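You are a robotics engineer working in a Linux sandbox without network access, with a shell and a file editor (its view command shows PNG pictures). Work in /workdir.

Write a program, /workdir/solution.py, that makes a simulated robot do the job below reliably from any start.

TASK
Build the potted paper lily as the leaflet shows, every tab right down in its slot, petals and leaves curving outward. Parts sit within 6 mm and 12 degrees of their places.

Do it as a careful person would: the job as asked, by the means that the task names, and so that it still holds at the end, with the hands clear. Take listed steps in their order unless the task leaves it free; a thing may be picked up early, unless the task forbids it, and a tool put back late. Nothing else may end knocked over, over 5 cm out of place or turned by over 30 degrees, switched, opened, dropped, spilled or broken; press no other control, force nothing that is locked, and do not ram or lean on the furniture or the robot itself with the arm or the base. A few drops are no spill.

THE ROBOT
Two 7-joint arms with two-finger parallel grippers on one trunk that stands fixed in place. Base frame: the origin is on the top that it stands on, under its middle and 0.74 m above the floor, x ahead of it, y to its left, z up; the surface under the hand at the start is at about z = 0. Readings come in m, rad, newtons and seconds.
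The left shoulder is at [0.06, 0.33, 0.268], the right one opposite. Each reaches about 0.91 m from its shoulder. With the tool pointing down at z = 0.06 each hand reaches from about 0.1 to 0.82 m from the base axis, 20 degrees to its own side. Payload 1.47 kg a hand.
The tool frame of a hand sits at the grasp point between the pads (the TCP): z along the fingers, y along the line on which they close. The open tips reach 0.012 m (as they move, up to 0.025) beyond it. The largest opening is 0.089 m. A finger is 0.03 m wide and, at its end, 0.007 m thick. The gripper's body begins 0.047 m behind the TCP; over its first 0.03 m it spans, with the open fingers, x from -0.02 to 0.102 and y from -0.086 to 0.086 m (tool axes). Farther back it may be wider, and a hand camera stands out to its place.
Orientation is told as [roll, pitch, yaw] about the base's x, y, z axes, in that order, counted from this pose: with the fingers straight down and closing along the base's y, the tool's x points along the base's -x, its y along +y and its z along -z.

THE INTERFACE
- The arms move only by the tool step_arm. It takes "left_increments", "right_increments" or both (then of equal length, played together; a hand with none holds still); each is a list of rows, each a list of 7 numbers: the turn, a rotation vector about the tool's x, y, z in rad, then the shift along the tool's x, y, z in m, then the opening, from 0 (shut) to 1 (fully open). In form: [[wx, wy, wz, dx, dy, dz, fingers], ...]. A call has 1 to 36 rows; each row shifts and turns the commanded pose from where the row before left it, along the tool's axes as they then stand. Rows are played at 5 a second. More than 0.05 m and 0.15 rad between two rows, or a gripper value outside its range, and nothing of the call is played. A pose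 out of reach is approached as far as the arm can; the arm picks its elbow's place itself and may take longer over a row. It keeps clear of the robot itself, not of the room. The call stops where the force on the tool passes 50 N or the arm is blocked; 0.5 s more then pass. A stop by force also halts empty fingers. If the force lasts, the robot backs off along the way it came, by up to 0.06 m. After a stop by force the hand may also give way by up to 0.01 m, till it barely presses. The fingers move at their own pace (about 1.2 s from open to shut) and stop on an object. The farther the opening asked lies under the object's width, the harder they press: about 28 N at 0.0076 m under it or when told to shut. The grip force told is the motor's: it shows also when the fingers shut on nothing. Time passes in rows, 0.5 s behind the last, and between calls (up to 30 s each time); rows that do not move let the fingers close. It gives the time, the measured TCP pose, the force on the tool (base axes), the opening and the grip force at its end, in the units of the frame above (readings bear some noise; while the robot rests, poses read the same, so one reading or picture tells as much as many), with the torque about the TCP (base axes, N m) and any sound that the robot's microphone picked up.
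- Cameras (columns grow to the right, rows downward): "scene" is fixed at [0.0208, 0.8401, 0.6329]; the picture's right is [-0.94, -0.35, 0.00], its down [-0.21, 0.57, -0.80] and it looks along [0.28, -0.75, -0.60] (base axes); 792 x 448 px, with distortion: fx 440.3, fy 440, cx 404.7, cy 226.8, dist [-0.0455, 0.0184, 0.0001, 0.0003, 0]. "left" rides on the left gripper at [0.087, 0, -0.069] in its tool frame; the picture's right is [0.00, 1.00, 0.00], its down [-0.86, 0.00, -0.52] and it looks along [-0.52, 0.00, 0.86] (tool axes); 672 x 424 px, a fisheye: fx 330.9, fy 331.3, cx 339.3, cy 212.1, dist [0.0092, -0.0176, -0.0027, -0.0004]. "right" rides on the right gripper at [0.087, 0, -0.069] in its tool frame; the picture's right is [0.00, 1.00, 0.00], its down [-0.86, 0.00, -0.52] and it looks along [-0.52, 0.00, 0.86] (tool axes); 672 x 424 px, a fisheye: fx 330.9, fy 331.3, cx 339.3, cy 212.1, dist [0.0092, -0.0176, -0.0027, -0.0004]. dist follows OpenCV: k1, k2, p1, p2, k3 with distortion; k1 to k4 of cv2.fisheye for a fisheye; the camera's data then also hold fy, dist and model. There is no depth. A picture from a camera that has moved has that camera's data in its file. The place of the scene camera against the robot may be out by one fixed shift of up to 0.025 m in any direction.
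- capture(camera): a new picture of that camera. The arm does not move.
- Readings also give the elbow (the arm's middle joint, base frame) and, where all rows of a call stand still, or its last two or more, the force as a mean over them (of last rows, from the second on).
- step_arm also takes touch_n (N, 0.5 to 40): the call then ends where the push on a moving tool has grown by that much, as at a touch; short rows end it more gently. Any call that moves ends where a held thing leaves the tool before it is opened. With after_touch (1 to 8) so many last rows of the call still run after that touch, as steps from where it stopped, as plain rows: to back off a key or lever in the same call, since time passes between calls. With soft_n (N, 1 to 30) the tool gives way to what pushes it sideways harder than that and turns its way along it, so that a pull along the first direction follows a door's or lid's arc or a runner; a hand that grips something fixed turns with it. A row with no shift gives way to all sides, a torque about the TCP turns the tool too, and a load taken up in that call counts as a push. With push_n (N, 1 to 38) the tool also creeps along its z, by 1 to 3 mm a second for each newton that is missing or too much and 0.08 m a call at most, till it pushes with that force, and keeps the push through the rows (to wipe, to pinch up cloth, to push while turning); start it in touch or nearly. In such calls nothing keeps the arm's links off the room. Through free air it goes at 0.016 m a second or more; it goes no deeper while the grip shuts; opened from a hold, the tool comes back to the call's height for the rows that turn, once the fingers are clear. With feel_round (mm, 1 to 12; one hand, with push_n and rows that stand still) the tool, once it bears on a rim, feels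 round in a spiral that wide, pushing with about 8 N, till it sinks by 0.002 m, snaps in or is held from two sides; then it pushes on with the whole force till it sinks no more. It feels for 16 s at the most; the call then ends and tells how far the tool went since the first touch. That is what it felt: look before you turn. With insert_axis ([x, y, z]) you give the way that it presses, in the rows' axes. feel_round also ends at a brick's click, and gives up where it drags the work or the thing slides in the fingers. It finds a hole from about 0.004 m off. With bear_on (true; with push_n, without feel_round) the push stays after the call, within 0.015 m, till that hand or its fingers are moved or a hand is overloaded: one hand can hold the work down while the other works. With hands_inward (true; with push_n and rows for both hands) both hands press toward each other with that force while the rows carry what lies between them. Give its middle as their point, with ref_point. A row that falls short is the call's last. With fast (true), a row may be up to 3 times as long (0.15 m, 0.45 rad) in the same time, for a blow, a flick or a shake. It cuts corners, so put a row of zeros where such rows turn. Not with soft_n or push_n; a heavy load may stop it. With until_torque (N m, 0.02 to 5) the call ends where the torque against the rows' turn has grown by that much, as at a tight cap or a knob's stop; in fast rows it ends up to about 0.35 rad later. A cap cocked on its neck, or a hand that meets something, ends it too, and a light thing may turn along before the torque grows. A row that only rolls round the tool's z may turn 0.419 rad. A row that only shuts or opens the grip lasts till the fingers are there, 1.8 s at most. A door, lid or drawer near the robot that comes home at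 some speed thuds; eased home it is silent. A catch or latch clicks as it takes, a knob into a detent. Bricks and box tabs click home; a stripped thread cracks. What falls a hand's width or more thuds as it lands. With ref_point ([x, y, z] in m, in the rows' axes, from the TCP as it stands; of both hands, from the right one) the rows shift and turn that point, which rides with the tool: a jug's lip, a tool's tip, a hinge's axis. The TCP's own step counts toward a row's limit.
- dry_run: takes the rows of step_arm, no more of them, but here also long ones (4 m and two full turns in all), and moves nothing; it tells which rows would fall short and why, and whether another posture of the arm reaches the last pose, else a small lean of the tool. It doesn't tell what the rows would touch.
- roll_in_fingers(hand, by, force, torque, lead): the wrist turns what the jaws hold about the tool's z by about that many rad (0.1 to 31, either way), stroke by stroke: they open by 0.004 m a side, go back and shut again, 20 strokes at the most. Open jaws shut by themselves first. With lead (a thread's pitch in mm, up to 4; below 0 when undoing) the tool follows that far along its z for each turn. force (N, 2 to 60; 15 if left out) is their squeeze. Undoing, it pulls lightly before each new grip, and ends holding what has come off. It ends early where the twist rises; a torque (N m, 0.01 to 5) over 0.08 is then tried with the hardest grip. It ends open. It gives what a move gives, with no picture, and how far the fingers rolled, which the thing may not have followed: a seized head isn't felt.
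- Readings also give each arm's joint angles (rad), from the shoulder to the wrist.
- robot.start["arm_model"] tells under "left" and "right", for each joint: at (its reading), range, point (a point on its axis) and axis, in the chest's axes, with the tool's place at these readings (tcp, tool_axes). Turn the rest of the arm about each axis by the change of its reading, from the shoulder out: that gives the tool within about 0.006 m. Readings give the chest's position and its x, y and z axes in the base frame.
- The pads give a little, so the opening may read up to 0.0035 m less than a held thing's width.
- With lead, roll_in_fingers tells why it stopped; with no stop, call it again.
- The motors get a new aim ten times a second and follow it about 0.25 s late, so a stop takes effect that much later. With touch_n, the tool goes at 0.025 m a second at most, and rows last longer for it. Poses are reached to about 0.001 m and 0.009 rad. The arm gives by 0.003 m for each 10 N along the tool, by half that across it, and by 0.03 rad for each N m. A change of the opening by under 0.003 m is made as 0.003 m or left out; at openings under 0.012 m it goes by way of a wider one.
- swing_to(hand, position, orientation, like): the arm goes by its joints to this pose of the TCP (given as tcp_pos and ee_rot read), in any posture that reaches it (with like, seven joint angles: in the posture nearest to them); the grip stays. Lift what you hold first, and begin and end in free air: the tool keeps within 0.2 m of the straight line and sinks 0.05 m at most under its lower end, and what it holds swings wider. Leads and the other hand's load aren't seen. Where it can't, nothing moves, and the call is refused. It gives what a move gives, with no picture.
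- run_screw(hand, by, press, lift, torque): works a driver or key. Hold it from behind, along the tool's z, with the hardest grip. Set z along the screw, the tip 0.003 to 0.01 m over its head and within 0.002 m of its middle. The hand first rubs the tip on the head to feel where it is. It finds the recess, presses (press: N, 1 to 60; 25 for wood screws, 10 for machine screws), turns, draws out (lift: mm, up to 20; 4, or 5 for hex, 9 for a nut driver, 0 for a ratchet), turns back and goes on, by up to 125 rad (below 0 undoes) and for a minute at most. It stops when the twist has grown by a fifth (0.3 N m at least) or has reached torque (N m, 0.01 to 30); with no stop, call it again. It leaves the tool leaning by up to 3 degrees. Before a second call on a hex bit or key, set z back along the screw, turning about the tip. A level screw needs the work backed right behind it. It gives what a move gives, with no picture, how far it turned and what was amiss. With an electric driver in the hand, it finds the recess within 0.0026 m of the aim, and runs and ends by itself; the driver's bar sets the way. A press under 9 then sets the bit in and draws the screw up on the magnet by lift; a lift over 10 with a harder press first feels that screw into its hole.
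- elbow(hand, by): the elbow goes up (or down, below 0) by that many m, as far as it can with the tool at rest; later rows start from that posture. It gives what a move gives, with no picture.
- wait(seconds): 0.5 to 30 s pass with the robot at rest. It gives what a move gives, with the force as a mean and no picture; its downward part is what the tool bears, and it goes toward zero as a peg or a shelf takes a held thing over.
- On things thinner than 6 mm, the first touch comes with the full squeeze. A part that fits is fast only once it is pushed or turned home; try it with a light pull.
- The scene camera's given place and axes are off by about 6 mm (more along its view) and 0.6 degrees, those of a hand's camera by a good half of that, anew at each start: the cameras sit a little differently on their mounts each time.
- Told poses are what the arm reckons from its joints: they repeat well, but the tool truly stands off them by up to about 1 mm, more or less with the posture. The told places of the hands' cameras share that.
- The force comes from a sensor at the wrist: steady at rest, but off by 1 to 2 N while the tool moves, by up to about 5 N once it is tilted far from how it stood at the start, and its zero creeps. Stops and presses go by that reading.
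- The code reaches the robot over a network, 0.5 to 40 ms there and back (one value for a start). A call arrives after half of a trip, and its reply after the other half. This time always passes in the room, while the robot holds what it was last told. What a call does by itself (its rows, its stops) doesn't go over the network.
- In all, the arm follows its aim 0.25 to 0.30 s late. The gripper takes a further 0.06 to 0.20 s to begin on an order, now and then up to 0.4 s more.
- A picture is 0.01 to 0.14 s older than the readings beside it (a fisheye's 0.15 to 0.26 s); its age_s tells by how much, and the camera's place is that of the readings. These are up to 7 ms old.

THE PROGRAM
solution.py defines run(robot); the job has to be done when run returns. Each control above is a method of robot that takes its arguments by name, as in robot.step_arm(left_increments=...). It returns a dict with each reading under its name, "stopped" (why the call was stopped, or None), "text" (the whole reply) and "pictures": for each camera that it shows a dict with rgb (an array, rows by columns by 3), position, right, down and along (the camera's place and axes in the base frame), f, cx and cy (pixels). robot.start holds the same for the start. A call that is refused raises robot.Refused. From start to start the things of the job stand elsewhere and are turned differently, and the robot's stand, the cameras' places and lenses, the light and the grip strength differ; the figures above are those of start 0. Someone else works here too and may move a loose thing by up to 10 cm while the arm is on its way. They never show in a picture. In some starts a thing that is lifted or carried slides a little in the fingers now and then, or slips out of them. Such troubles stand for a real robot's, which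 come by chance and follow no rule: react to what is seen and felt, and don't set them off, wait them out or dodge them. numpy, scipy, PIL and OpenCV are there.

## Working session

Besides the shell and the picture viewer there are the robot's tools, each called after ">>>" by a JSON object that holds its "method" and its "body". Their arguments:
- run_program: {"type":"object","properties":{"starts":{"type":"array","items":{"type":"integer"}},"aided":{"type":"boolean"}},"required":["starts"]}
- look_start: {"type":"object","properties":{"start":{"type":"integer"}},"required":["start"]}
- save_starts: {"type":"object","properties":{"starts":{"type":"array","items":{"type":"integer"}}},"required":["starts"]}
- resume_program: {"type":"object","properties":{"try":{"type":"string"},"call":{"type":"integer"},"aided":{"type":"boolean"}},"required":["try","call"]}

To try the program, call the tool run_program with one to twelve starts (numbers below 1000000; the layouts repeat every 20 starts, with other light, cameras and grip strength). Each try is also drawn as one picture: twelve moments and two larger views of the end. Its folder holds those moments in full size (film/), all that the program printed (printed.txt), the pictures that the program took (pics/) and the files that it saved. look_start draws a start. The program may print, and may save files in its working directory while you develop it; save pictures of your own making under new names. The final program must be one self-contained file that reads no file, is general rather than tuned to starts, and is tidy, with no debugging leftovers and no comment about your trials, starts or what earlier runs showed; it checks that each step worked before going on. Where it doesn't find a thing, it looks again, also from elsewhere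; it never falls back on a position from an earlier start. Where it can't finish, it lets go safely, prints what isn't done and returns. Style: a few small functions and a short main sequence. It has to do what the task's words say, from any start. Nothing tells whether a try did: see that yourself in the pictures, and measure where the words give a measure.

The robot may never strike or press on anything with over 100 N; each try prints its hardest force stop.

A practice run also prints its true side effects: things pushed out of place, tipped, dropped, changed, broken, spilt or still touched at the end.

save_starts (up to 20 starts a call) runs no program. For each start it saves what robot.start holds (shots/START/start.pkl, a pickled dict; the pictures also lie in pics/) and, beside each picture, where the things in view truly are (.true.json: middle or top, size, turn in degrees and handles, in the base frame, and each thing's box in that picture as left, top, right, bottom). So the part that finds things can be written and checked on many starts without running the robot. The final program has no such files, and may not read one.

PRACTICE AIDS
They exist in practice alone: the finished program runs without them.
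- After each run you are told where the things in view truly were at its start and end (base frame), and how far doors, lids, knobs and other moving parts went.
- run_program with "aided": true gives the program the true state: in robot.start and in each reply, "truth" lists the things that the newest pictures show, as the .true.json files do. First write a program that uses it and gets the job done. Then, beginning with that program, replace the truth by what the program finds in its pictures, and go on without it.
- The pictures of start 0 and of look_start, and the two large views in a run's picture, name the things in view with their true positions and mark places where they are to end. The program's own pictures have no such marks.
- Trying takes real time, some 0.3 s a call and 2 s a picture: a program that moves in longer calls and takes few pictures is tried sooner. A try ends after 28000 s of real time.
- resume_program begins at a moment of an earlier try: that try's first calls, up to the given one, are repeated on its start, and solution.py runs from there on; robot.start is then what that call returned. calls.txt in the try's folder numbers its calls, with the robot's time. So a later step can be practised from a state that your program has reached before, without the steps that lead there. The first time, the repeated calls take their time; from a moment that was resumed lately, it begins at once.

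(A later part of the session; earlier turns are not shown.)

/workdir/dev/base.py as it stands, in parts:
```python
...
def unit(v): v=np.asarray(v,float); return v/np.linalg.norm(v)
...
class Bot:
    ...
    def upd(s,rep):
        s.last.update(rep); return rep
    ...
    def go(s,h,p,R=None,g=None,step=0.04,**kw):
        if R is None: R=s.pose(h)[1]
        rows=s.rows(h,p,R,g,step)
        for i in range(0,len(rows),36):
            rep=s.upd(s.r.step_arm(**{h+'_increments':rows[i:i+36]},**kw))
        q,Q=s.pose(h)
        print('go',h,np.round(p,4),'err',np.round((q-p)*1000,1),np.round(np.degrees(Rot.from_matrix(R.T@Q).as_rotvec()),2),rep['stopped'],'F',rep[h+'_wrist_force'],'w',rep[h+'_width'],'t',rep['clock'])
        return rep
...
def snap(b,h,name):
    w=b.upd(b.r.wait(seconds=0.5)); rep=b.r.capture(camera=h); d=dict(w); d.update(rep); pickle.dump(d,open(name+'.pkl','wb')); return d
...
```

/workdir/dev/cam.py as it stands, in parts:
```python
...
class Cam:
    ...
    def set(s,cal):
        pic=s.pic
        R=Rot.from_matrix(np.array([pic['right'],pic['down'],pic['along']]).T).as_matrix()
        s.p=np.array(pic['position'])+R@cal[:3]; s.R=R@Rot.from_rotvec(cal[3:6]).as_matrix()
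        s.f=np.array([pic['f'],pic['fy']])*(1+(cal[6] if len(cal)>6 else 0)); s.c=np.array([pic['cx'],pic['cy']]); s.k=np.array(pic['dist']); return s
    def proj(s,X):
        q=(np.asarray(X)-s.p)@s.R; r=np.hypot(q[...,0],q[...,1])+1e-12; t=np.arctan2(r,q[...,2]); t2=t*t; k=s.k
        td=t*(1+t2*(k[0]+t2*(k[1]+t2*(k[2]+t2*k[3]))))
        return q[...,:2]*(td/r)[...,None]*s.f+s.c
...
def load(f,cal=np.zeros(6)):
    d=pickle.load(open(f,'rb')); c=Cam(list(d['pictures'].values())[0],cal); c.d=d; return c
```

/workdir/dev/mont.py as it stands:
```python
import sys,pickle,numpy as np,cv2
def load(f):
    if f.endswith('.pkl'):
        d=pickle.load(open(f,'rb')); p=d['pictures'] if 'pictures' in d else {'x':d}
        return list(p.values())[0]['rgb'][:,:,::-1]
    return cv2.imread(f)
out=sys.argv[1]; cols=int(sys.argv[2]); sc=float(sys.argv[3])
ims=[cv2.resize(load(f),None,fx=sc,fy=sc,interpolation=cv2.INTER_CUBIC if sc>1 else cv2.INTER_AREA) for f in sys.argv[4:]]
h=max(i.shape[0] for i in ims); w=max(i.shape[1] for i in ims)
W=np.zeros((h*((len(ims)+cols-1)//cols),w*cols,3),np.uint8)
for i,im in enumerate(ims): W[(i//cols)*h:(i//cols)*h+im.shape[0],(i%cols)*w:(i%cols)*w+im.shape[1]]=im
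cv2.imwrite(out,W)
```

```bash
cd /workdir; cat > dev/cal2.py <<'EOF'
import sys; sys.path.insert(0,'dev')
from cam import *
np.set_printoptions(precision=3,suppress=True,linewidth=150)
R='runs/003_start0/'
def blob(c,P,size):
    g=np.arange(-60,61)*.0002; X,Y=np.meshgrid(g,g); Q=np.stack([X+P[0],Y+P[1],0*X+P[2]],-1)
    uv=c.proj(Q).astype(np.float32)
    if uv.min()<3 or uv[...,0].max()>668 or uv[...,1].max()>420: return
    d=c.p-P
    if d[2]/np.linalg.norm(d)<0.45: return
    T=cv2.remap(c.rgb[...,1].astype(np.float32),uv[...,0],uv[...,1],cv2.INTER_CUBIC)
    bg=cv2.morphologyEx(cv2.GaussianBlur(T,(0,0),2),cv2.MORPH_CLOSE,cv2.getStructuringElement(cv2.MORPH_ELLIPSE,(45,45)))
    m=(T<0.58*bg).astype(np.uint8); n,l,st,ce=cv2.connectedComponentsWithStats(m)
    ok=[i for i in range(1,n) if 0.6*size<st[i,4]*.04<1.5*size and np.linalg.norm(ce[i]-60)<28 and bg[l==i].mean()>45]
    if len(ok)!=1: return
    i=ok[0]; r=cv2.minAreaRect(np.argwhere(l==i)[:,::-1].astype(np.float32))
    return c.proj(P+np.r_[(ce[i]-60)*.0002,0]),np.sort(r[1])*.2+.2
def model(x):
    ang=np.radians(-90+60*np.arange(6)); c=np.array([.315,.075,.121])
    M=np.vstack([c,c+np.c_[x[0]*np.cos(ang),x[0]*np.sin(ang),0*ang],[.315,.075-x[1],x[2]]]+[[x[3],.075+s*y,.024] for s in(1,-1) for y in(.16,.30)]+[[x[4],x[5],x[6]]])
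    return M
size=[33]+[48]*7+[44]*4+[30]
F={'left':sorted(glob.glob(R+'pot*.pkl')+glob.glob(R+'pet*.pkl')+glob.glob(R+'sta*.pkl'))+['runs/002_start0/pot_top.pkl','runs/002_start0/pot_a.pkl','runs/002_start0/petal_a.pkl','runs/002_start0/petal_top.pkl'],'right':sorted(glob.glob(R+'rpot*.pkl')+glob.glob(R+'spr*.pkl'))}
C={h:[load(f) for f in F[h]] for h in F}
x=np.r_[np.zeros(12),.0187,.036,.066,.26,.41,.235,.024]
for it in range(3):
    M=model(x[12:]); obs=[]
    for k,h in enumerate(C):
        for c in C[h]:
            c.set(x[6*k:6*k+6])
            for j,P in enumerate(M):
                o=blob(c,P,size[j])
                if o: obs.append((k,c,j,*o))
    def res(x):
        M=model(x[12:]); return np.concatenate([c.set(x[6*k:6*k+6]).proj(M[j])-uv for k,c,j,uv,_ in obs]+[(x[12:]-x0[12:])*10])
    x0=x.copy(); s=least_squares(res,x,x_scale=1e-3,loss='soft_l1'); x=s.x
    print(len(obs),np.bincount([o[2] for o in obs]),'L',x[:3]*1000,np.degrees(x[3:6]),'R',x[6:9]*1000,np.degrees(x[9:12]),x[12:]*1000,np.median(np.abs(s.fun)))
for j in range(13): print(j,np.median([o[4] for o in obs if o[2]==j] or [0],0))
r=s.fun[:2*len(obs)].reshape(-1,2)
for h in C:
    for f,c in zip(F[h],C[h]):
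        i=[n for n,o in enumerate(obs) if o[1] is c]
        if i: print(f[-12:],len(i),r[i].mean(0),r[i].std(0))
np.save('dev/cal0.npy',x)
EOF
python3 dev/cal2.py 2>&1 | grep -v Warn
```

```text
160 [15 16 15 15 15 15 15 13 19  9 11  1  1] L [ 2.852 -0.635  4.995] [ 0.216 -0.277 -0.448] R [ 0.229 -0.121 -2.763] [-0.39  -0.101  0.046] [ 18.55   37.543  64.845 260.092 413.412 239.077  20.631] 0.6057942401874925
177 [15 16 15 15 15 15 15 14 18 13 15  4  7] L [ 2.683 -0.604  5.098] [ 0.231 -0.217 -0.468] R [ 0.198  0.001 -2.676] [-0.349 -0.088  0.043] [ 18.533  37.514  64.923 260.017 410.109 244.551  24.304] 0.5486136972152167
191 [15 16 15 15 15 15 15 14 18 13 15  4 21] L [ 2.68  -0.714  5.091] [ 0.188 -0.216 -0.465] R [ 0.182  0.091 -2.574] [-0.324 -0.081  0.02 ] [ 18.534  37.506  64.931 260.04  410.135 244.502  24.276] 0.5164790810811155
0 [6.281 6.4  ]
1 [ 4.6 10.4]
2 [ 4.637 10.619]
3 [ 4.665 10.569]
4 [ 4.6 10.4]
5 [ 4.665 10.625]
6 [ 4.652 10.636]
7 [ 4.6 10.5]
8 [4.    9.829]
9 [ 4. 10.]
10 [4.  9.8]
11 [3.9 9.2]
12 [5.845 5.998]
t0/pet00.pkl 3 [0.538 0.052] [0.275 0.029]
t0/pet01.pkl 3 [-0.272 -0.145] [0.199 0.256]
t0/pet02.pkl 2 [-0.417  0.003] [0.019 0.182]
t0/pet03.pkl 1 [-0.027 -0.543] [0. 0.]
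t0/pet04.pkl 2 [-0.562 -0.041] [0.239 0.013]
t0/pet05.pkl 1 [-0.007 -0.931] [0. 0.]
t0/pet06.pkl 3 [-0.844 -0.718] [0.151 0.262]
t0/pot00.pkl 12 [0.236 0.575] [0.103 0.245]
t0/pot01.pkl 9 [ 0.704 -0.666] [0.196 0.25 ]
t0/pot02.pkl 8 [-0.057 -0.912] [0.176 0.13 ]
t0/pot03.pkl 9 [-0.995 -0.748] [0.231 0.264]
t0/pot04.pkl 10 [0.226 0.949] [0.183 0.289]
t0/pot05.pkl 10 [-0.603  0.232] [0.34  0.211]
t0/pot06.pkl 12 [ 0.435 -0.125] [0.223 0.242]
t0/pot07.pkl 8 [-0.659 -0.314] [0.242 0.11 ]
t0/pot08.pkl 10 [-0.625 -0.475] [0.235 0.248]
t0/pot10.pkl 3 [ 0.058 -0.201] [0.335 0.138]
t0/sta00.pkl 1 [-0.186  0.253] [0. 0.]
t0/sta02.pkl 1 [-0.184  0.267] [0. 0.]
/pot_top.pkl 11 [0.722 0.965] [0.287 0.331]
t0/pot_a.pkl 13 [0.385 0.284] [0.24  0.147]
/petal_a.pkl 3 [-0.223  0.015] [0.246 0.13 ]
etal_top.pkl 3 [-0.181  0.665] [0.313 0.01 ]
0/rpot00.pkl 13 [ 0.194 -1.367] [0.399 0.562]
0/rpot01.pkl 10 [0.289 0.896] [0.144 0.452]
0/rpot02.pkl 11 [ 0.743 -0.423] [0.323 0.276]
0/rpot03.pkl 11 [-1.308  1.668] [0.639 0.525]
0/rpot04.pkl 1 [0.231 0.686] [0. 0.]
t0/spr00.pkl 2 [-0.423 -0.891] [0.092 0.14 ]
t0/spr01.pkl 1 [-0.354 -0.86 ] [0. 0.]
t0/spr02.pkl 2 [-0.48   0.308] [0.143 0.657]
t0/spr05.pkl 1 [-1.161 -1.856] [0. 0.]
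t0/spr06.pkl 1 [-2.209 -0.449] [0. 0.]
```

```bash
cd /workdir
cat > dev/shape.py <<'EOF'
import sys; sys.path.insert(0,'dev')
from cam import *
from scipy.interpolate import CubicSpline
np.set_printoptions(precision=3,suppress=True,linewidth=170)
def grid_faces(n,m,wrap=False):
    i,j=np.meshgrid(np.arange(n-1),np.arange(m if wrap else m-1),indexing='ij'); a=(i*m+j).ravel(); b=(i*m+(j+1)%m).ravel()
    return np.vstack([np.c_[a,b,b+m],np.c_[a,b+m,a+m]])
def loft(rings):
    rings=np.array(rings); n,m=rings.shape[:2]
    r=np.concatenate([rings[:1].mean(1,keepdims=True).repeat(m,1),rings,rings[-1:].mean(1,keepdims=True).repeat(m,1)])
    return r.reshape(-1,3),grid_faces(n+2,m,True)
def box(x,y,z0,z1,n=4):
    return loft([[[x/2,y/2,z],[-x/2,y/2,z],[-x/2,-y/2,z],[x/2,-y/2,z]] for z in np.linspace(z0,z1,n)])
def rod(zs,rs,m=16,ey=1):
    a=np.arange(m)*2*np.pi/m; return loft([np.c_[r*np.cos(a),ey*r*np.sin(a),0*a+z] for z,r in zip(zs,rs)])
def blade(x0,z0,L,th,ws,cup,t,n=30):
    u=np.linspace(0,1,n); T=CubicSpline(np.linspace(0,1,len(th)),th)(u); Tm=(T[1:]+T[:-1])/2
    x=x0+np.r_[0,np.cumsum(np.sin(Tm))]*L/(n-1); z=z0+np.r_[0,np.cumsum(np.cos(Tm))]*L/(n-1)
    w=np.maximum(CubicSpline([0,.15,.3,.45,.6,.75,.9,1],ws)(u),1e-4); v=np.array([-1,-.5,0,.5,1,1,.5,0,-.5,-1]); side=np.r_[[1]*5,[-1]*5]
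    h=(cup[0]*w+cup[1]*w*w/.0175)[:,None]*v**2+side*t/2
    return loft(np.stack([x[:,None]-h*np.cos(T)[:,None],w[:,None]*v,z[:,None]+h*np.sin(T)[:,None]],-1))
def join(parts):
    V=[];F=[];Lb=[];o=0
    for (v,f),l in parts: V.append(v);F.append(f+o);Lb+= [l]*len(v);o+=len(v)
    return np.vstack(V),np.vstack(F),np.array(Lb)
def contour(c,V,F):
    uv=c.proj(V); a,b,d=uv[F[:,0]],uv[F[:,1]],uv[F[:,2]]
    area=(b-a)[:,0]*(d-a)[:,1]-(b-a)[:,1]*(d-a)[:,0]
    fr=F[area>1e-9]; E=np.vstack([fr[:,[0,1]],fr[:,[1,2]],fr[:,[2,0]]]); N=len(V)
    E=E[~np.isin(E[:,0]*N+E[:,1],E[:,1]*N+E[:,0])]
    d=uv[E[:,1]]-uv[E[:,0]]; ln=np.linalg.norm(d,axis=1); k=np.where(ln>1,np.ceil(ln/3),0).astype(int)
    idx=np.repeat(np.arange(len(E)),k); t=np.concatenate([(np.arange(n)+.5)/n for n in k if n])
    E=E[idx]; nrm=np.c_[d[idx,1],-d[idx,0]]/ln[idx,None]; p=uv[E[:,0]]+d[idx]*t[:,None]
    m=np.zeros((424*3,672*3),np.uint8)
    for tri in np.round((uv[fr]*3+1)*16).astype(np.int32): cv2.fillConvexPoly(m,tri,1,8,4)
    ok=(p>4).all(1)&(p<[667,419]).all(1)
    for s in (0.8,2.0):
        q=np.clip(np.round((p+nrm*s)*3+1).astype(int),0,[672*3-1,424*3-1]); ok&=m[q[:,1],q[:,0]]==0
    return E[ok],t[ok],nrm[ok],p[ok]
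def scores(rgb):
    im=cv2.GaussianBlur(rgb.astype(np.float32),(0,0),0.6); r,g,b=im[...,0],im[...,1],im[...,2]; s=im.max(2)+12
    o=np.minimum(np.clip(((r-b)/s-.45)/.2,0,1),np.clip(((r-g)/s-.15)/.1,0,1))
    gr=np.minimum(np.clip(((g-b)/s-.3)/.15,0,1),np.clip(((g-r)/s-.05)/.1,0,1))
    st=np.minimum(np.clip(((g-b)/s-.25)/.1,0,1),np.clip(((g-r)/s+.02)/.06,0,1))
    return im,[o,gr,st]
def search(c,p,nrm,lab,rng):
    if not hasattr(c,'sc'): c.im,c.sc=scores(c.rgb)
    s=np.arange(-rng-2,rng+2.01,.25); q=(p[:,None]+nrm[:,None]*s[:,None]).astype(np.float32)
    S=np.choose(lab[:,None],[cv2.remap(m,q[...,0],q[...,1],cv2.INTER_LINEAR) for m in c.sc]); I=cv2.remap(c.im,q[...,0],q[...,1],cv2.INTER_LINEAR)
    drop=S[:,:-16]-S[:,16:]; drop=np.maximum(drop,S[:,4:-12]-S[:,16:]); g=np.linalg.norm(I[:,10:-6]-I[:,6:-10],axis=2); g=cv2.GaussianBlur(g,(5,1),1)
    val=g*np.clip(drop*2,0,1)*np.exp(-.5*(s[8:-8]/rng)**2); k=val.argmax(1); i=np.arange(len(k))
    return s[8:-8][k],(drop[i,k]>.4)&(k>0)&(k<val.shape[1]-1)
def fit(make,x,sig,items,poses,rngs=(10,8,6,4,3,3,2,2,2)):
    # items: (cam, pose index)
    x0=x.copy(); nv=len(items); sh=np.zeros((nv,2))
    for rng in rngs:
        V,F,Lb=make(x); obs=[]
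        for n,(c,k) in enumerate(items):
            W=Rot.from_rotvec(poses[k,3:]).apply(V)+poses[k,:3]; E,t,nrm,p=contour(c,W,F); p=p+sh[n]; d,ok=search(c,p,nrm,Lb[E[:,0]],rng)
            obs.append((E[ok],t[ok,None],nrm[ok],(p+nrm*d[:,None])[ok]))
        def res(y):
            V=make(y[:len(x)])[0]; P=y[len(x):len(x)+poses.size].reshape(-1,6); S=y[len(x)+poses.size:].reshape(-1,2); out=[]
            for n,((c,k),(E,t,nrm,q)) in enumerate(zip(items,obs)):
                X=Rot.from_rotvec(P[k,3:]).apply(V[E[:,0]]*(1-t)+V[E[:,1]]*t)+P[k,:3]; out.append(((c.proj(X)+S[n]-q)*nrm).sum(1))
            return np.concatenate(out+[(y[:len(x)]-x0)/sig,S.ravel()*2])
        s=least_squares(res,np.r_[x,poses.ravel(),sh.ravel()],x_scale='jac',loss='cauchy',f_scale=max(.5,rng/4),max_nfev=6)
        x=s.x[:len(x)]; poses=s.x[len(x):len(x)+poses.size].reshape(-1,6); sh=s.x[len(x)+poses.size:].reshape(-1,2)
        print(rng,len(s.fun),np.median(np.abs(s.fun)))
    return x,poses,sh
def overlay(make,x,items,poses,sh,out,cols=5,size=360):
    V,F,Lb=make(x); T=[]
    for n,(c,k) in enumerate(items):
        W=Rot.from_rotvec(poses[k,3:]).apply(V)+poses[k,:3]; p=contour(c,W,F)[3]+sh[n]
        m=(p.min(0)+p.max(0))/2; z=size/((p.max(0)-p.min(0)).max()+16); A=np.array([[z,0,size/2-z*m[0]],[0,z,size/2-z*m[1]]])
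        im=cv2.warpAffine((255*(c.rgb[:,:,::-1]/255.)**.75).astype(np.uint8),A,(size,size),flags=cv2.INTER_CUBIC)
        for q in p*z+A[:,2]: cv2.circle(im,tuple(np.round(q).astype(int)),1,(255,255,0),-1)
        T.append(im)
    while len(T)%cols: T.append(0*T[0])
    cv2.imwrite(out,np.vstack([np.hstack(T[i:i+cols]) for i in range(0,len(T),cols)]))
EOF
cat > dev/fitpetal.py <<'EOF'
from shape import *
cal=np.load('dev/cal0.npy'); R='runs/003_start0/'
L=lambda f,r=R:load(r+f+'.pkl',cal[6:12] if f[:3] in('rpo','spr') else cal[:6])
def make(x):
    return join([(box(x[0],x[1],0,x[2]),1),(blade(x[3],x[2],x[4],x[5:10],x[10:18],x[18:20],x[20]),0)])
x=np.r_[.005,.012,.008,0,.11,np.radians([5,30,60,90,125]),.0045,.008,.013,.0165,.0172,.0145,.008,.0005,.15,0,.001]
sig=np.r_[[.002]*4,.02,[.5]*5,[.005]*8,.3,.3,.001]
items=[(L(f'pet{i:02d}'),0) for i in range(7)]+[(L('petal_a','runs/002_start0/'),0),(L('petal_top','runs/002_start0/'),0),(L('spr02'),1),(L('spr03'),1),(L('spr05'),1)]
poses=np.array([[.26,.305,.024,0,.07,0],[.26,-.155,.024,0,.07,0]])
x,poses,sh=fit(make,x,sig,items,poses,(14,12,10,8,6,4,3,3,2,2))
print(x[:5]*1000,np.degrees(x[5:10]),x[10:18]*1000,x[18:20],x[20]*1000); print(poses[:,:3]*1000,np.degrees(poses[:,3:]),sh)
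V=make(x)[0]; print(V.min(0),V.max(0))
np.save('dev/petal0.npy',x)
overlay(make,x,items,poses,sh,'view/a.png',4,400)
EOF
python3 dev/fitpetal.py
```

```text
14 2016 0.4786147626925139
12 2066 0.4250206665912487
10 2067 0.4202820259367709
8 2046 0.3597726814070139
6 2018 0.30735024907264974
4 2013 0.2648832309710214
3 2000 0.2505248954098884
3 1984 0.2477014842191081
2 1959 0.2334690748225925
2 1969 0.23579466262031068
[  4.965  11.653   6.958   0.556 110.529] [  4.845  31.001  57.058  84.991 150.581] [ 5.732  8.631 12.482 16.186 17.572 15.292  7.92   0.635] [0.181 0.075] 0.36994131424361776
[[ 259.994  304.303   24.091]
 [ 259.093 -154.842   23.478]] [[-0.339  3.506 -0.231]
 [ 0.477  4.007 -0.269]] [[ 0.539  0.765]
 [ 1.171 -0.148]
 [ 1.096 -0.007]
 [ 0.74   0.339]
 [ 0.103  0.015]
 [ 1.401  1.029]
 [ 0.387  0.551]
 [ 1.208  0.466]
 [ 1.979  0.019]
 [ 0.057 -0.067]
 [ 0.684  1.266]
 [ 1.666  3.562]]
[-0.002 -0.018  0.   ] [0.078 0.018 0.066]
```

View /workdir/view/a.png

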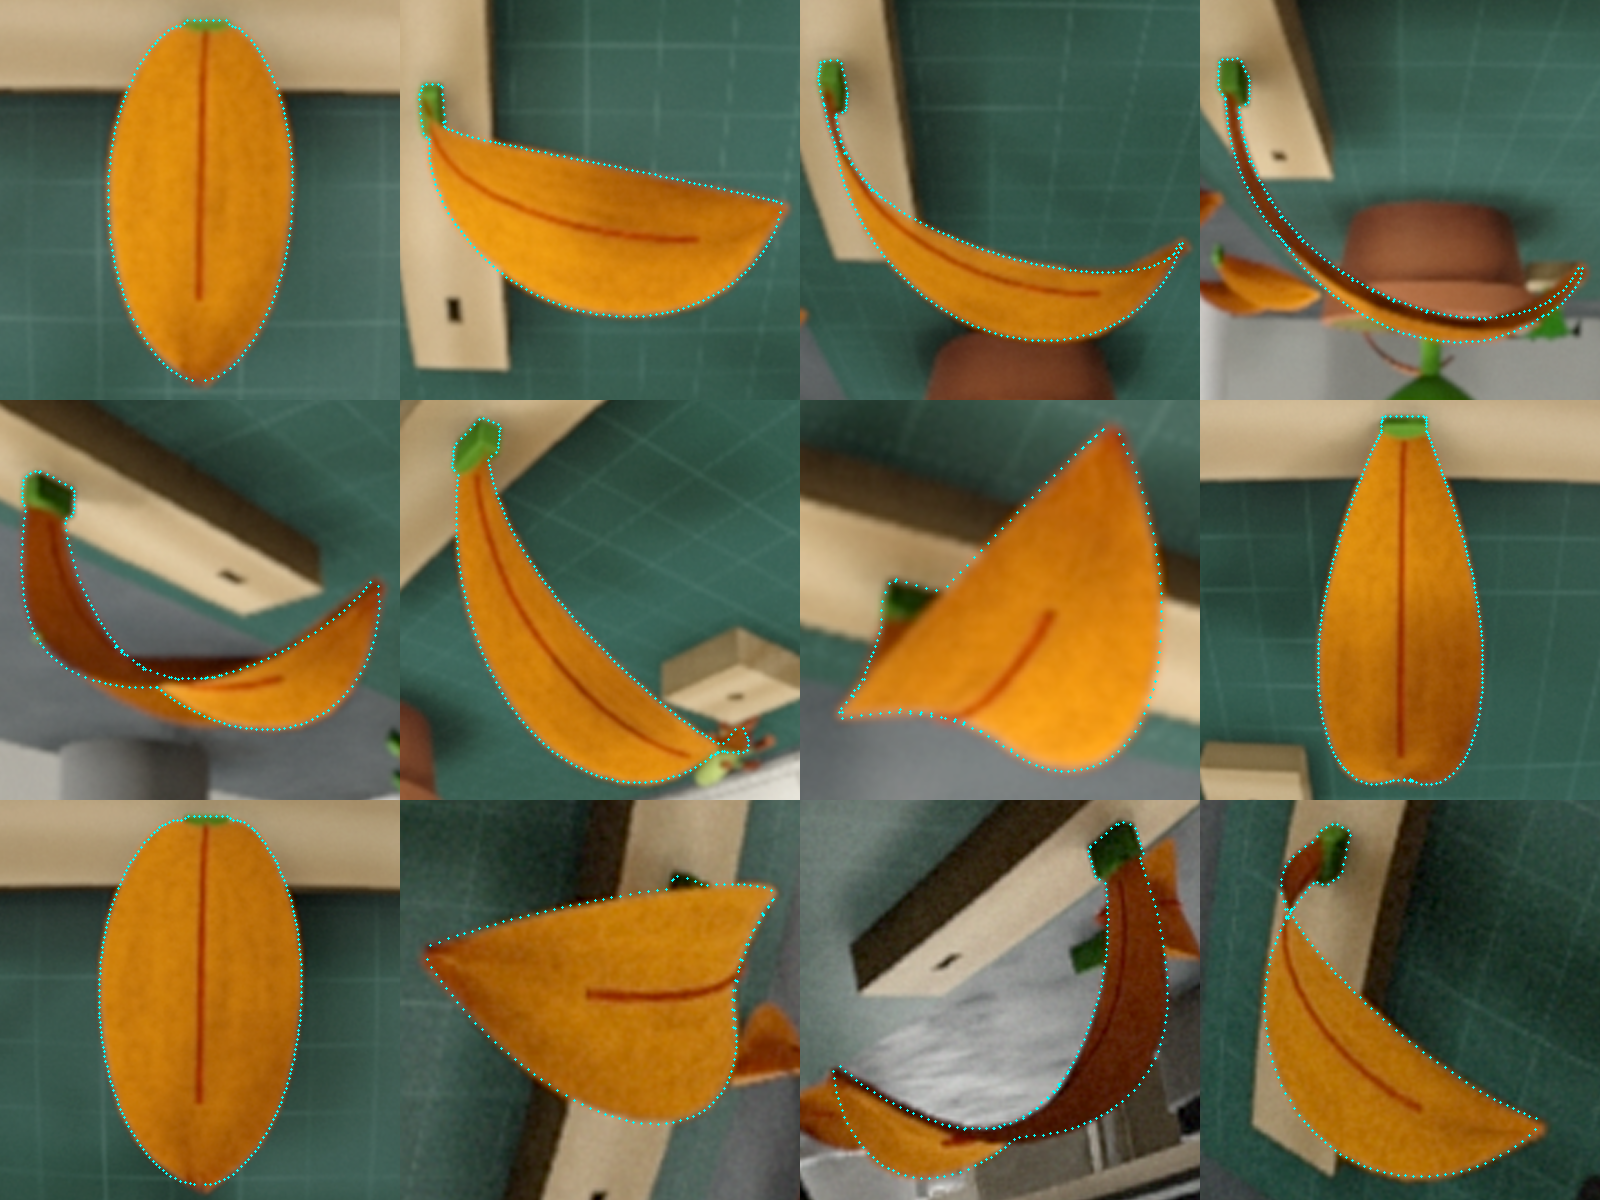

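```bash
cd /workdir; cat > dev/t.py <<'EOF'
from shape import *
x=np.load('dev/petal0.npy')
V=blade(x[3],x[2],x[4],x[5:10],x[10:18],x[18:20],0,n=21)[0].reshape(-1,10,3)[1:-1]
T=CubicSpline(np.linspace(0,1,5),x[5:10])(np.linspace(0,1,21))
for i,v in enumerate(V): print(i/20,(v[2,[0,2]]*1000).round(1),'edge',(v[4]*1000).round(1),np.degrees(T[i]).round(0))
EOF
python3 dev/t.py
cat > dev/e3.py <<'EOF'
def frame(z,y):
    z=unit(z); y=unit(np.array(y)-z*np.dot(z,y)); return np.array([np.cross(y,z),y,z]).T
def grip(b,h,w):
    b.grip[h]=min(1,w/0.089); r=b.upd(b.r.step_arm(**{h+'_increments':[[0,0,0,0,0,0,b.grip[h]]]})); r=b.upd(b.r.wait(seconds=0.5))
    print('grip',w,r[h+'_width'],r[h+'_grasp_force'],r[h+'_wrist_force'],[l for l in r['text'].split('\n') if 'sound' in l or 'hear' in l],[(t['centre'],t['yaw'],t['tilt'],t['size']) for t in r.get('truth',[]) if t['name']=='lily petal' and t['centre'][1]>0.29 and t['centre'][1]<.33])
def run(robot):
    b=Bot(robot)
    b.go('right',[0.35,-0.2,0.35])
    b.go('left',[0.305,0.305,0.2]); grip(b,'left',0.06)
    b.go('left',[0.305,0.305,0.095]); snap(b,'left','a0')
    for w in (0.038,0.034,0.030,0.02,0): grip(b,'left',w)
    snap(b,'left','a1')
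    b.go('left',[0.305,0.305,0.13],step=0.005); snap(b,'left','a2')
    b.go('left',[0.305,0.305,0.094],step=0.002,touch_n=3); snap(b,'left','a3')
    grip(b,'left',0.06); snap(b,'left','a4')
    b.go('left',[0.305,0.305,0.2]); snap(b,'left','a5')
EOF
cat dev/base.py dev/e3.py > solution.py
```

```text
0.0 [0.6 7. ] edge [-0.6  5.7  7.1] 5.0
0.05 [ 1.3 12.4] edge [-0.1  6.5 12.7] 10.0
0.1 [ 2.4 17.8] edge [ 0.9  7.5 18.3] 15.0
0.15 [ 4.1 23.1] edge [ 2.3  8.6 23.8] 20.0
0.2 [ 6.3 28.2] edge [ 4.3  9.8 29.1] 26.0
0.25 [ 8.9 33.1] edge [ 6.7 11.1 34.4] 31.0
0.3 [11.9 37.7] edge [ 9.6 12.5 39.4] 36.0
0.35 [15.4 42. ] edge [13.  13.8 44.2] 42.0
0.4 [19.3 45.9] edge [16.8 15.1 48.6] 47.0
0.45 [23.5 49.5] edge [21.  16.2 52.7] 52.0
0.5 [28.  52.7] edge [25.7 17.  56.3] 57.0
0.55 [32.8 55.5] edge [30.7 17.5 59.4] 62.0
0.6 [37.7 57.9] edge [36.  17.6 62. ] 67.0
0.65 [42.9 59.9] edge [41.5 17.3 64.1] 72.0
0.7 [48.2 61.3] edge [47.4 16.6 65.4] 78.0
0.75 [53.7 62.1] edge [53.4 15.3 65.9] 85.0
0.8 [59.2 62.2] edge [59.4 13.4 65.4] 94.0
0.85 [64.7 61.3] edge [65.3 10.9 63.8] 104.0
0.9 [69.9 59.4] edge [70.6  7.9 60.9] 117.0
0.95 [74.4 56.3] edge [75.   4.5 56.9] 132.0
1.0 [77.9 51.9] edge [78.   0.6 52. ] 151.0
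```

>>> {"method": "run_program", "body": {"starts": [0], "aided": true}}

```text
start 0: the program ran to its end; ended at 33 s after 32 calls; force stops 0; side effects: none; picture: runs/004_start0/film.png
truly, at the start (base frame, m): leaf spray middle [0.41, -0.116, 0.035], turned -90.0 degrees; stamen bunch middle [0.475, 0.177, 0.019], turned 124.0 degrees; lily petal middle [0.178, 0.166, 0.01], turned -7.0 degrees; lily petal middle [0.3, 0.305, 0.048], turned 0.0 degrees; lily petal middle [0.254, 0.471, 0.008], turned -115.0 degrees; lily petal middle [0.198, -0.087, 0.016], turned -7.0 degrees; lily petal middle [0.3, -0.155, 0.048], turned 0.0 degrees; lily petal middle [0.146, -0.2, 0.008], turned -5.0 degrees; lily leaflet middle [0.635, 0.075, 0.133], turned -90.0 degrees; lily pot middle [0.315, 0.075, 0.065], turned -90.0 degrees; lily project board middle [0.36, 0.075, 0.012], turned -90.0 degrees
truly, at the end (base frame, m): leaf spray middle [0.41, -0.116, 0.035], turned -90.0 degrees; stamen bunch middle [0.475, 0.177, 0.019], turned 124.0 degrees; lily petal middle [0.178, 0.166, 0.01], turned -7.0 degrees; lily petal middle [0.301, 0.305, 0.05], turned 0.0 degrees; lily petal middle [0.254, 0.471, 0.008], turned -115.0 degrees; lily petal middle [0.198, -0.087, 0.016], turned -7.0 degrees; lily petal middle [0.3, -0.155, 0.048], turned 0.0 degrees; lily petal middle [0.146, -0.2, 0.008], turned -5.0 degrees; lily pot middle [0.315, 0.075, 0.065], turned -90.0 degrees; lily project board middle [0.36, 0.075, 0.012], turned -90.0 degrees; lily leaflet middle [0.635, 0.075, 0.133], turned -90.0 degrees
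go right [ 0.35 -0.2   0.35] err [ 0.5  0.3 -0.4] [0.   0.11 0.  ] None F [-0.1, 0.0, 0.0] w 0.0889 t 2.6
go left [0.305 0.305 0.2  ] err [-0.3 -0.4  0.2] [0. 0. 0.] None F [-0.1, 0.1, 0.2] w 0.0889 t 3.9
grip 0.06 0.0601 0.1 [0.0, 0.2, 0.3] [] [([0.3, 0.305, 0.048], 0.0, 4, [0.082, 0.035, 0.081])]
go left [0.305 0.305 0.095] err [-0.4  0.1  0.4] [0.   0.17 0.  ] None F [0.1, 0.4, 0.0] w 0.0601 t 7.4
grip 0.038 0.0381 0.2 [-0.1, 0.1, 0.1] [] [([0.3, 0.305, 0.048], 0.0, 4, [0.082, 0.035, 0.081])]
grip 0.034 0.0348 1.6 [-0.1, 0.2, 0.2] [] [([0.3, 0.305, 0.048], 0.0, 4, [0.082, 0.035, 0.081])]
grip 0.03 0.0341 13.6 [0.1, 0.1, 0.3] [] [([0.3, 0.305, 0.048], 0.0, 4, [0.082, 0.035, 0.081])]
grip 0.02 0.0337 25.6 [-0.1, 0.0, 0.3] [] [([0.3, 0.305, 0.048], 0.0, 4, [0.082, 0.035, 0.081])]
grip 0 0.0337 25.9 [0.1, 0.0, 0.2] [] [([0.3, 0.305, 0.048], 0.0, 4, [0.082, 0.035, 0.081])]
go left [0.305 0.305 0.13 ] err [ 0.8  0.1 -0.2] [0. 0. 0.] None F [0.0, 0.1, 0.2] w 0.0337 t 21.5
go left [0.305 0.305 0.094] err [2.  0.1 3.1] [ 0.   -0.11  0.  ] stopped in row 18 (left hand): the force on the tool changed by as much as was asked; the commanded pose now lies on the row's line, as far along as the tool got F [0.2, -0.1, 0.6] w 0.0337 t 26.8
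grip 0.06 0.0596 0.0 [-0.2, 0.1, 0.5] [] [([0.301, 0.305, 0.05], 0.0, 5, [0.082, 0.035, 0.081])]
go left [0.305 0.305 0.2  ] err [-0.6  0.2 -0.6] [ 0.11 -0.11 -0.  ] None F [0.1, 0.4, -0.2] w 0.0596 t 32.3
```

```bash
cd /workdir; R=runs/004_start0; python3 dev/mont.py view/a.png 3 0.8 $R/a?.pkl; python3 -c "
import pickle
for i in range(6):
    d=pickle.load(open('$R/a%d.pkl'%i,'rb')); print([(t['centre'],t['yaw'],t['tilt'],t['size']) for t in d['truth'] if t['name']=='lily petal' and .29<t['centre'][1]<.33])
"
```

```text
[([0.3, 0.305, 0.048], 0.0, 4, [0.082, 0.035, 0.081])]
[([0.3, 0.305, 0.048], 0.0, 4, [0.082, 0.035, 0.081])]
[([0.301, 0.305, 0.082], 0.0, 4, [0.082, 0.035, 0.081])]
[([0.301, 0.305, 0.05], 0.0, 5, [0.082, 0.035, 0.081])]
[([0.301, 0.305, 0.05], 0.0, 5, [0.082, 0.035, 0.081])]
[([0.301, 0.305, 0.05], 0.0, 5, [0.082, 0.035, 0.081])]
```

View /workdir/view/a.png

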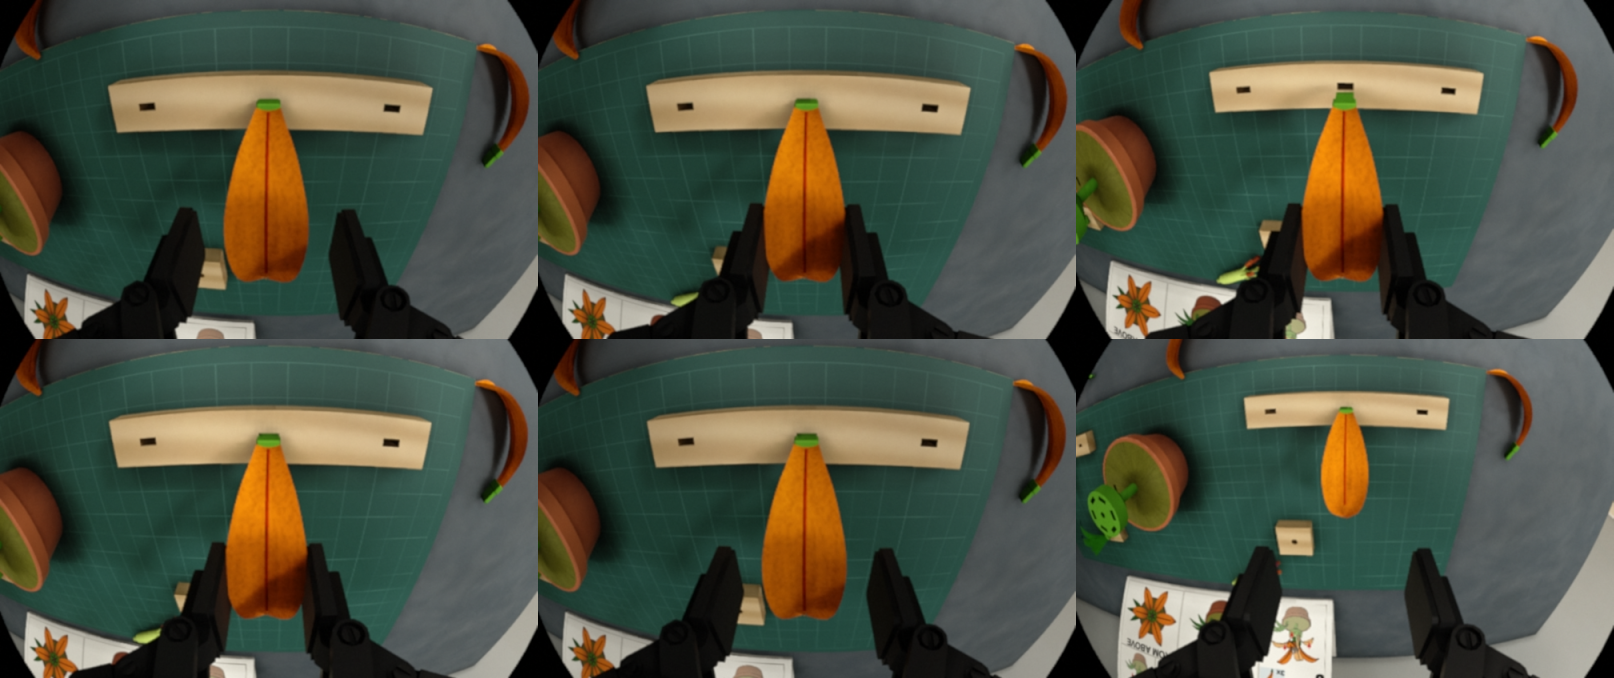

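```bash
cd /workdir; cat > dev/crop.py <<'EOF'
from cam import *
def crop(c,P,half,size=400,gam=.6,up=True):
    a=np.array(P)-c.p; D=np.linalg.norm(a); a/=D; r=np.cross(a,[0,0,1.]) if abs(a[2])<.97 else np.array([0,-1.,0]); r-=a*(a@r); r/=np.linalg.norm(r); d=np.cross(a,r)
    g=np.linspace(-half,half,size); X,Y=np.meshgrid(g,g); uv=c.proj(np.array(P)+X[...,None]*r+Y[...,None]*d).astype(np.float32)
    return cv2.remap((255*(c.rgb[:,:,::-1]/255.)**gam).astype(np.uint8),uv[...,0],uv[...,1],cv2.INTER_CUBIC)
def sheet(T,cols,out):
    T=list(T)
    while len(T)%cols: T.append(0*T[0])
    cv2.imwrite(out,np.vstack([np.hstack(T[i:i+cols]) for i in range(0,len(T),cols)]))
EOF
cat > dev/t.py <<'EOF'
from crop import *
cal=np.load('dev/cal0.npy'); R='runs/003_start0/'
L=lambda f,r=R:load(r+f+'.pkl',cal[6:12] if f[:3] in('rpo','spr') else cal[:6])
T=[crop(L(f),[.41,-.115,.04],.055) for f in ['spr00','spr01','spr03','spr04','spr05','spr06','pot08','pot09','pot10']]+[crop(L('pot10'),[.315,.075,.08],.06),crop(L('sta00'),[.475,.177,.019],.06),crop(L('sta02'),[.475,.177,.019],.06)]
sheet(T,4,'view/a.png')
EOF
python3 dev/t.py
```

```text
(no output)
```

View /workdir/view/a.png

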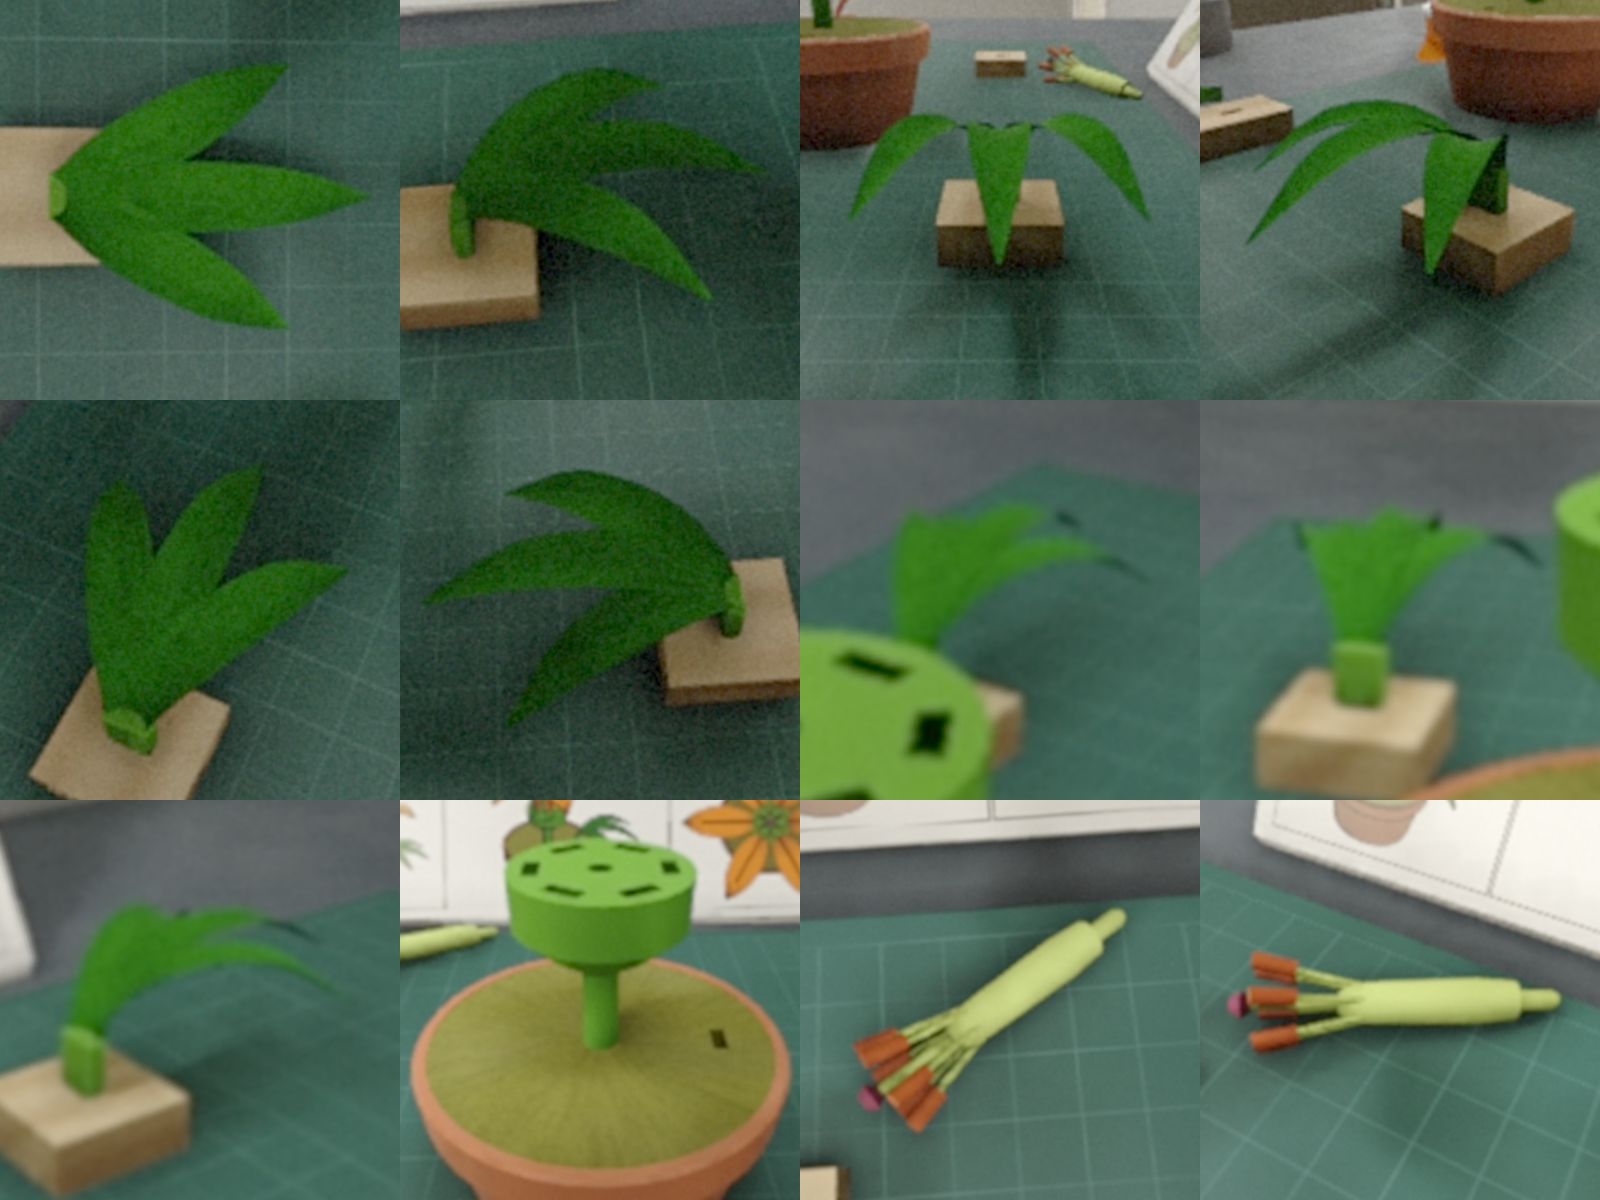

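```bash
cd /workdir; cat > dev/fitspray.py <<'EOF'
from shape import *
cal=np.load('dev/cal0.npy'); R='runs/003_start0/'
L=lambda f,r=R:load(r+f+'.pkl',cal[6:12] if f[:3] in('rpo','spr') else cal[:6])
def make(x):
    parts=[(box(x[0],x[1],0,x[2]),1)]
    for a,l,ws in ((0,x[4],1),(x[19],x[20],x[21]),(-x[19],x[20],x[21])):
        V,F=blade(x[3],x[2],l,x[5:10],x[10:18]*ws,[x[18],0],.0005); parts.append(((Rot.from_rotvec([0,0,a]).apply(V),F),1))
    return join(parts)
x=np.r_[.005,.014,.018,0,.1,np.radians([15,60,90,110,130]),.005,.007,.009,.009,.008,.006,.003,.0005,.15,.55,.085,1]
sig=np.r_[[.002]*4,.02,[.5]*5,[.003]*8,.2,.3,.02,.1]
items=[(L(f),0) for f in ['spr00','spr01','spr02','spr03','spr04','spr05','spr06','pot09','pot10','pot06']]
poses=np.array([np.r_[.41,-.075,.024,(Rot.from_rotvec([0,0,-np.pi/2])*Rot.from_rotvec([0,.065,0])).as_rotvec()]])
x,poses,sh=fit(make,x,sig,items,poses,(18,14,12,10,8,6,4,3,3,2,2))
print(x[:5]*1000,np.degrees(x[5:10]),x[10:18]*1000,x[18:]); print(poses[:,:3]*1000,Rot.from_rotvec(poses[:,3:]).as_euler('xyz',True),sh.ravel())
V=make(x)[0]; print(V.min(0),V.max(0))
np.save('dev/spray0.npy',x)
overlay(make,x,items,poses,sh,'view/a.png',5,300)
def make(x):
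    return join([(rod([-x[0],-x[0]+.001,-x[0]+.003,0,0,.002,.015,.03,.043,.05],[x[1]*.3,x[1]*.8,x[1],x[1],*x[2:8]]),2)])
x=np.array([.014,.0027,.006,.0063,.0067,.0067,.006,.005])
items=[(L(f),0) for f in ['sta00','sta01','sta02','pot02','pot08']]
c=items[0][0]
ax=np.array([np.cos(np.radians(124)),np.sin(np.radians(124)),.1]); ax/=np.linalg.norm(ax)
poses=np.array([np.r_[np.array([.475,.177,.019])-ax*.035,Rot.align_vectors([ax],[[0,0,1]])[0].as_rotvec()]])
x,poses,sh=fit(make,x,np.full(8,.002),items,poses,(18,14,12,10,8,6,4,3,3,2,2))
print(x*1000,poses[:,:3]*1000,Rot.from_rotvec(poses[:,3:]).apply([0,0,1]),sh.ravel())
overlay(make,x,items,poses,sh,'view/b.png',5,300)
cv2.imwrite('view/a.png',np.vstack([cv2.imread('view/a.png'),cv2.imread('view/b.png')]))
EOF
python3 dev/fitspray.py | grep -v "^[0-9]* [0-9]* 0"
```

```text
[ 4.958 13.231 22.316  7.665 83.458] [ 40.348  67.268  87.929 113.497 115.688] [6.618 7.97  8.585 8.191 7.152 4.954 2.261 0.481] [0.334 0.528 0.069 0.996]
[[409.935 -76.568  25.883]] [[ -0.258   4.209 -90.091]] [ 1.385  1.987  1.21   0.03  -0.402 -1.187  0.351 -2.001  0.426 -2.887  3.328 -0.017  1.642 -2.088  0.311 -1.225  0.698 -1.14   0.708 -0.842]
[-0.002 -0.036  0.   ] [0.084 0.036 0.042]
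[12.915  2.938  5.755  5.961  6.507  6.124  5.927  8.153] [[483.25  150.825  31.475]] [[-0.543  0.837  0.062]] [-0.093  9.483 16.496 -6.934 -9.172 -8.759 -0.029  7.786 -3.081 -6.915]
```

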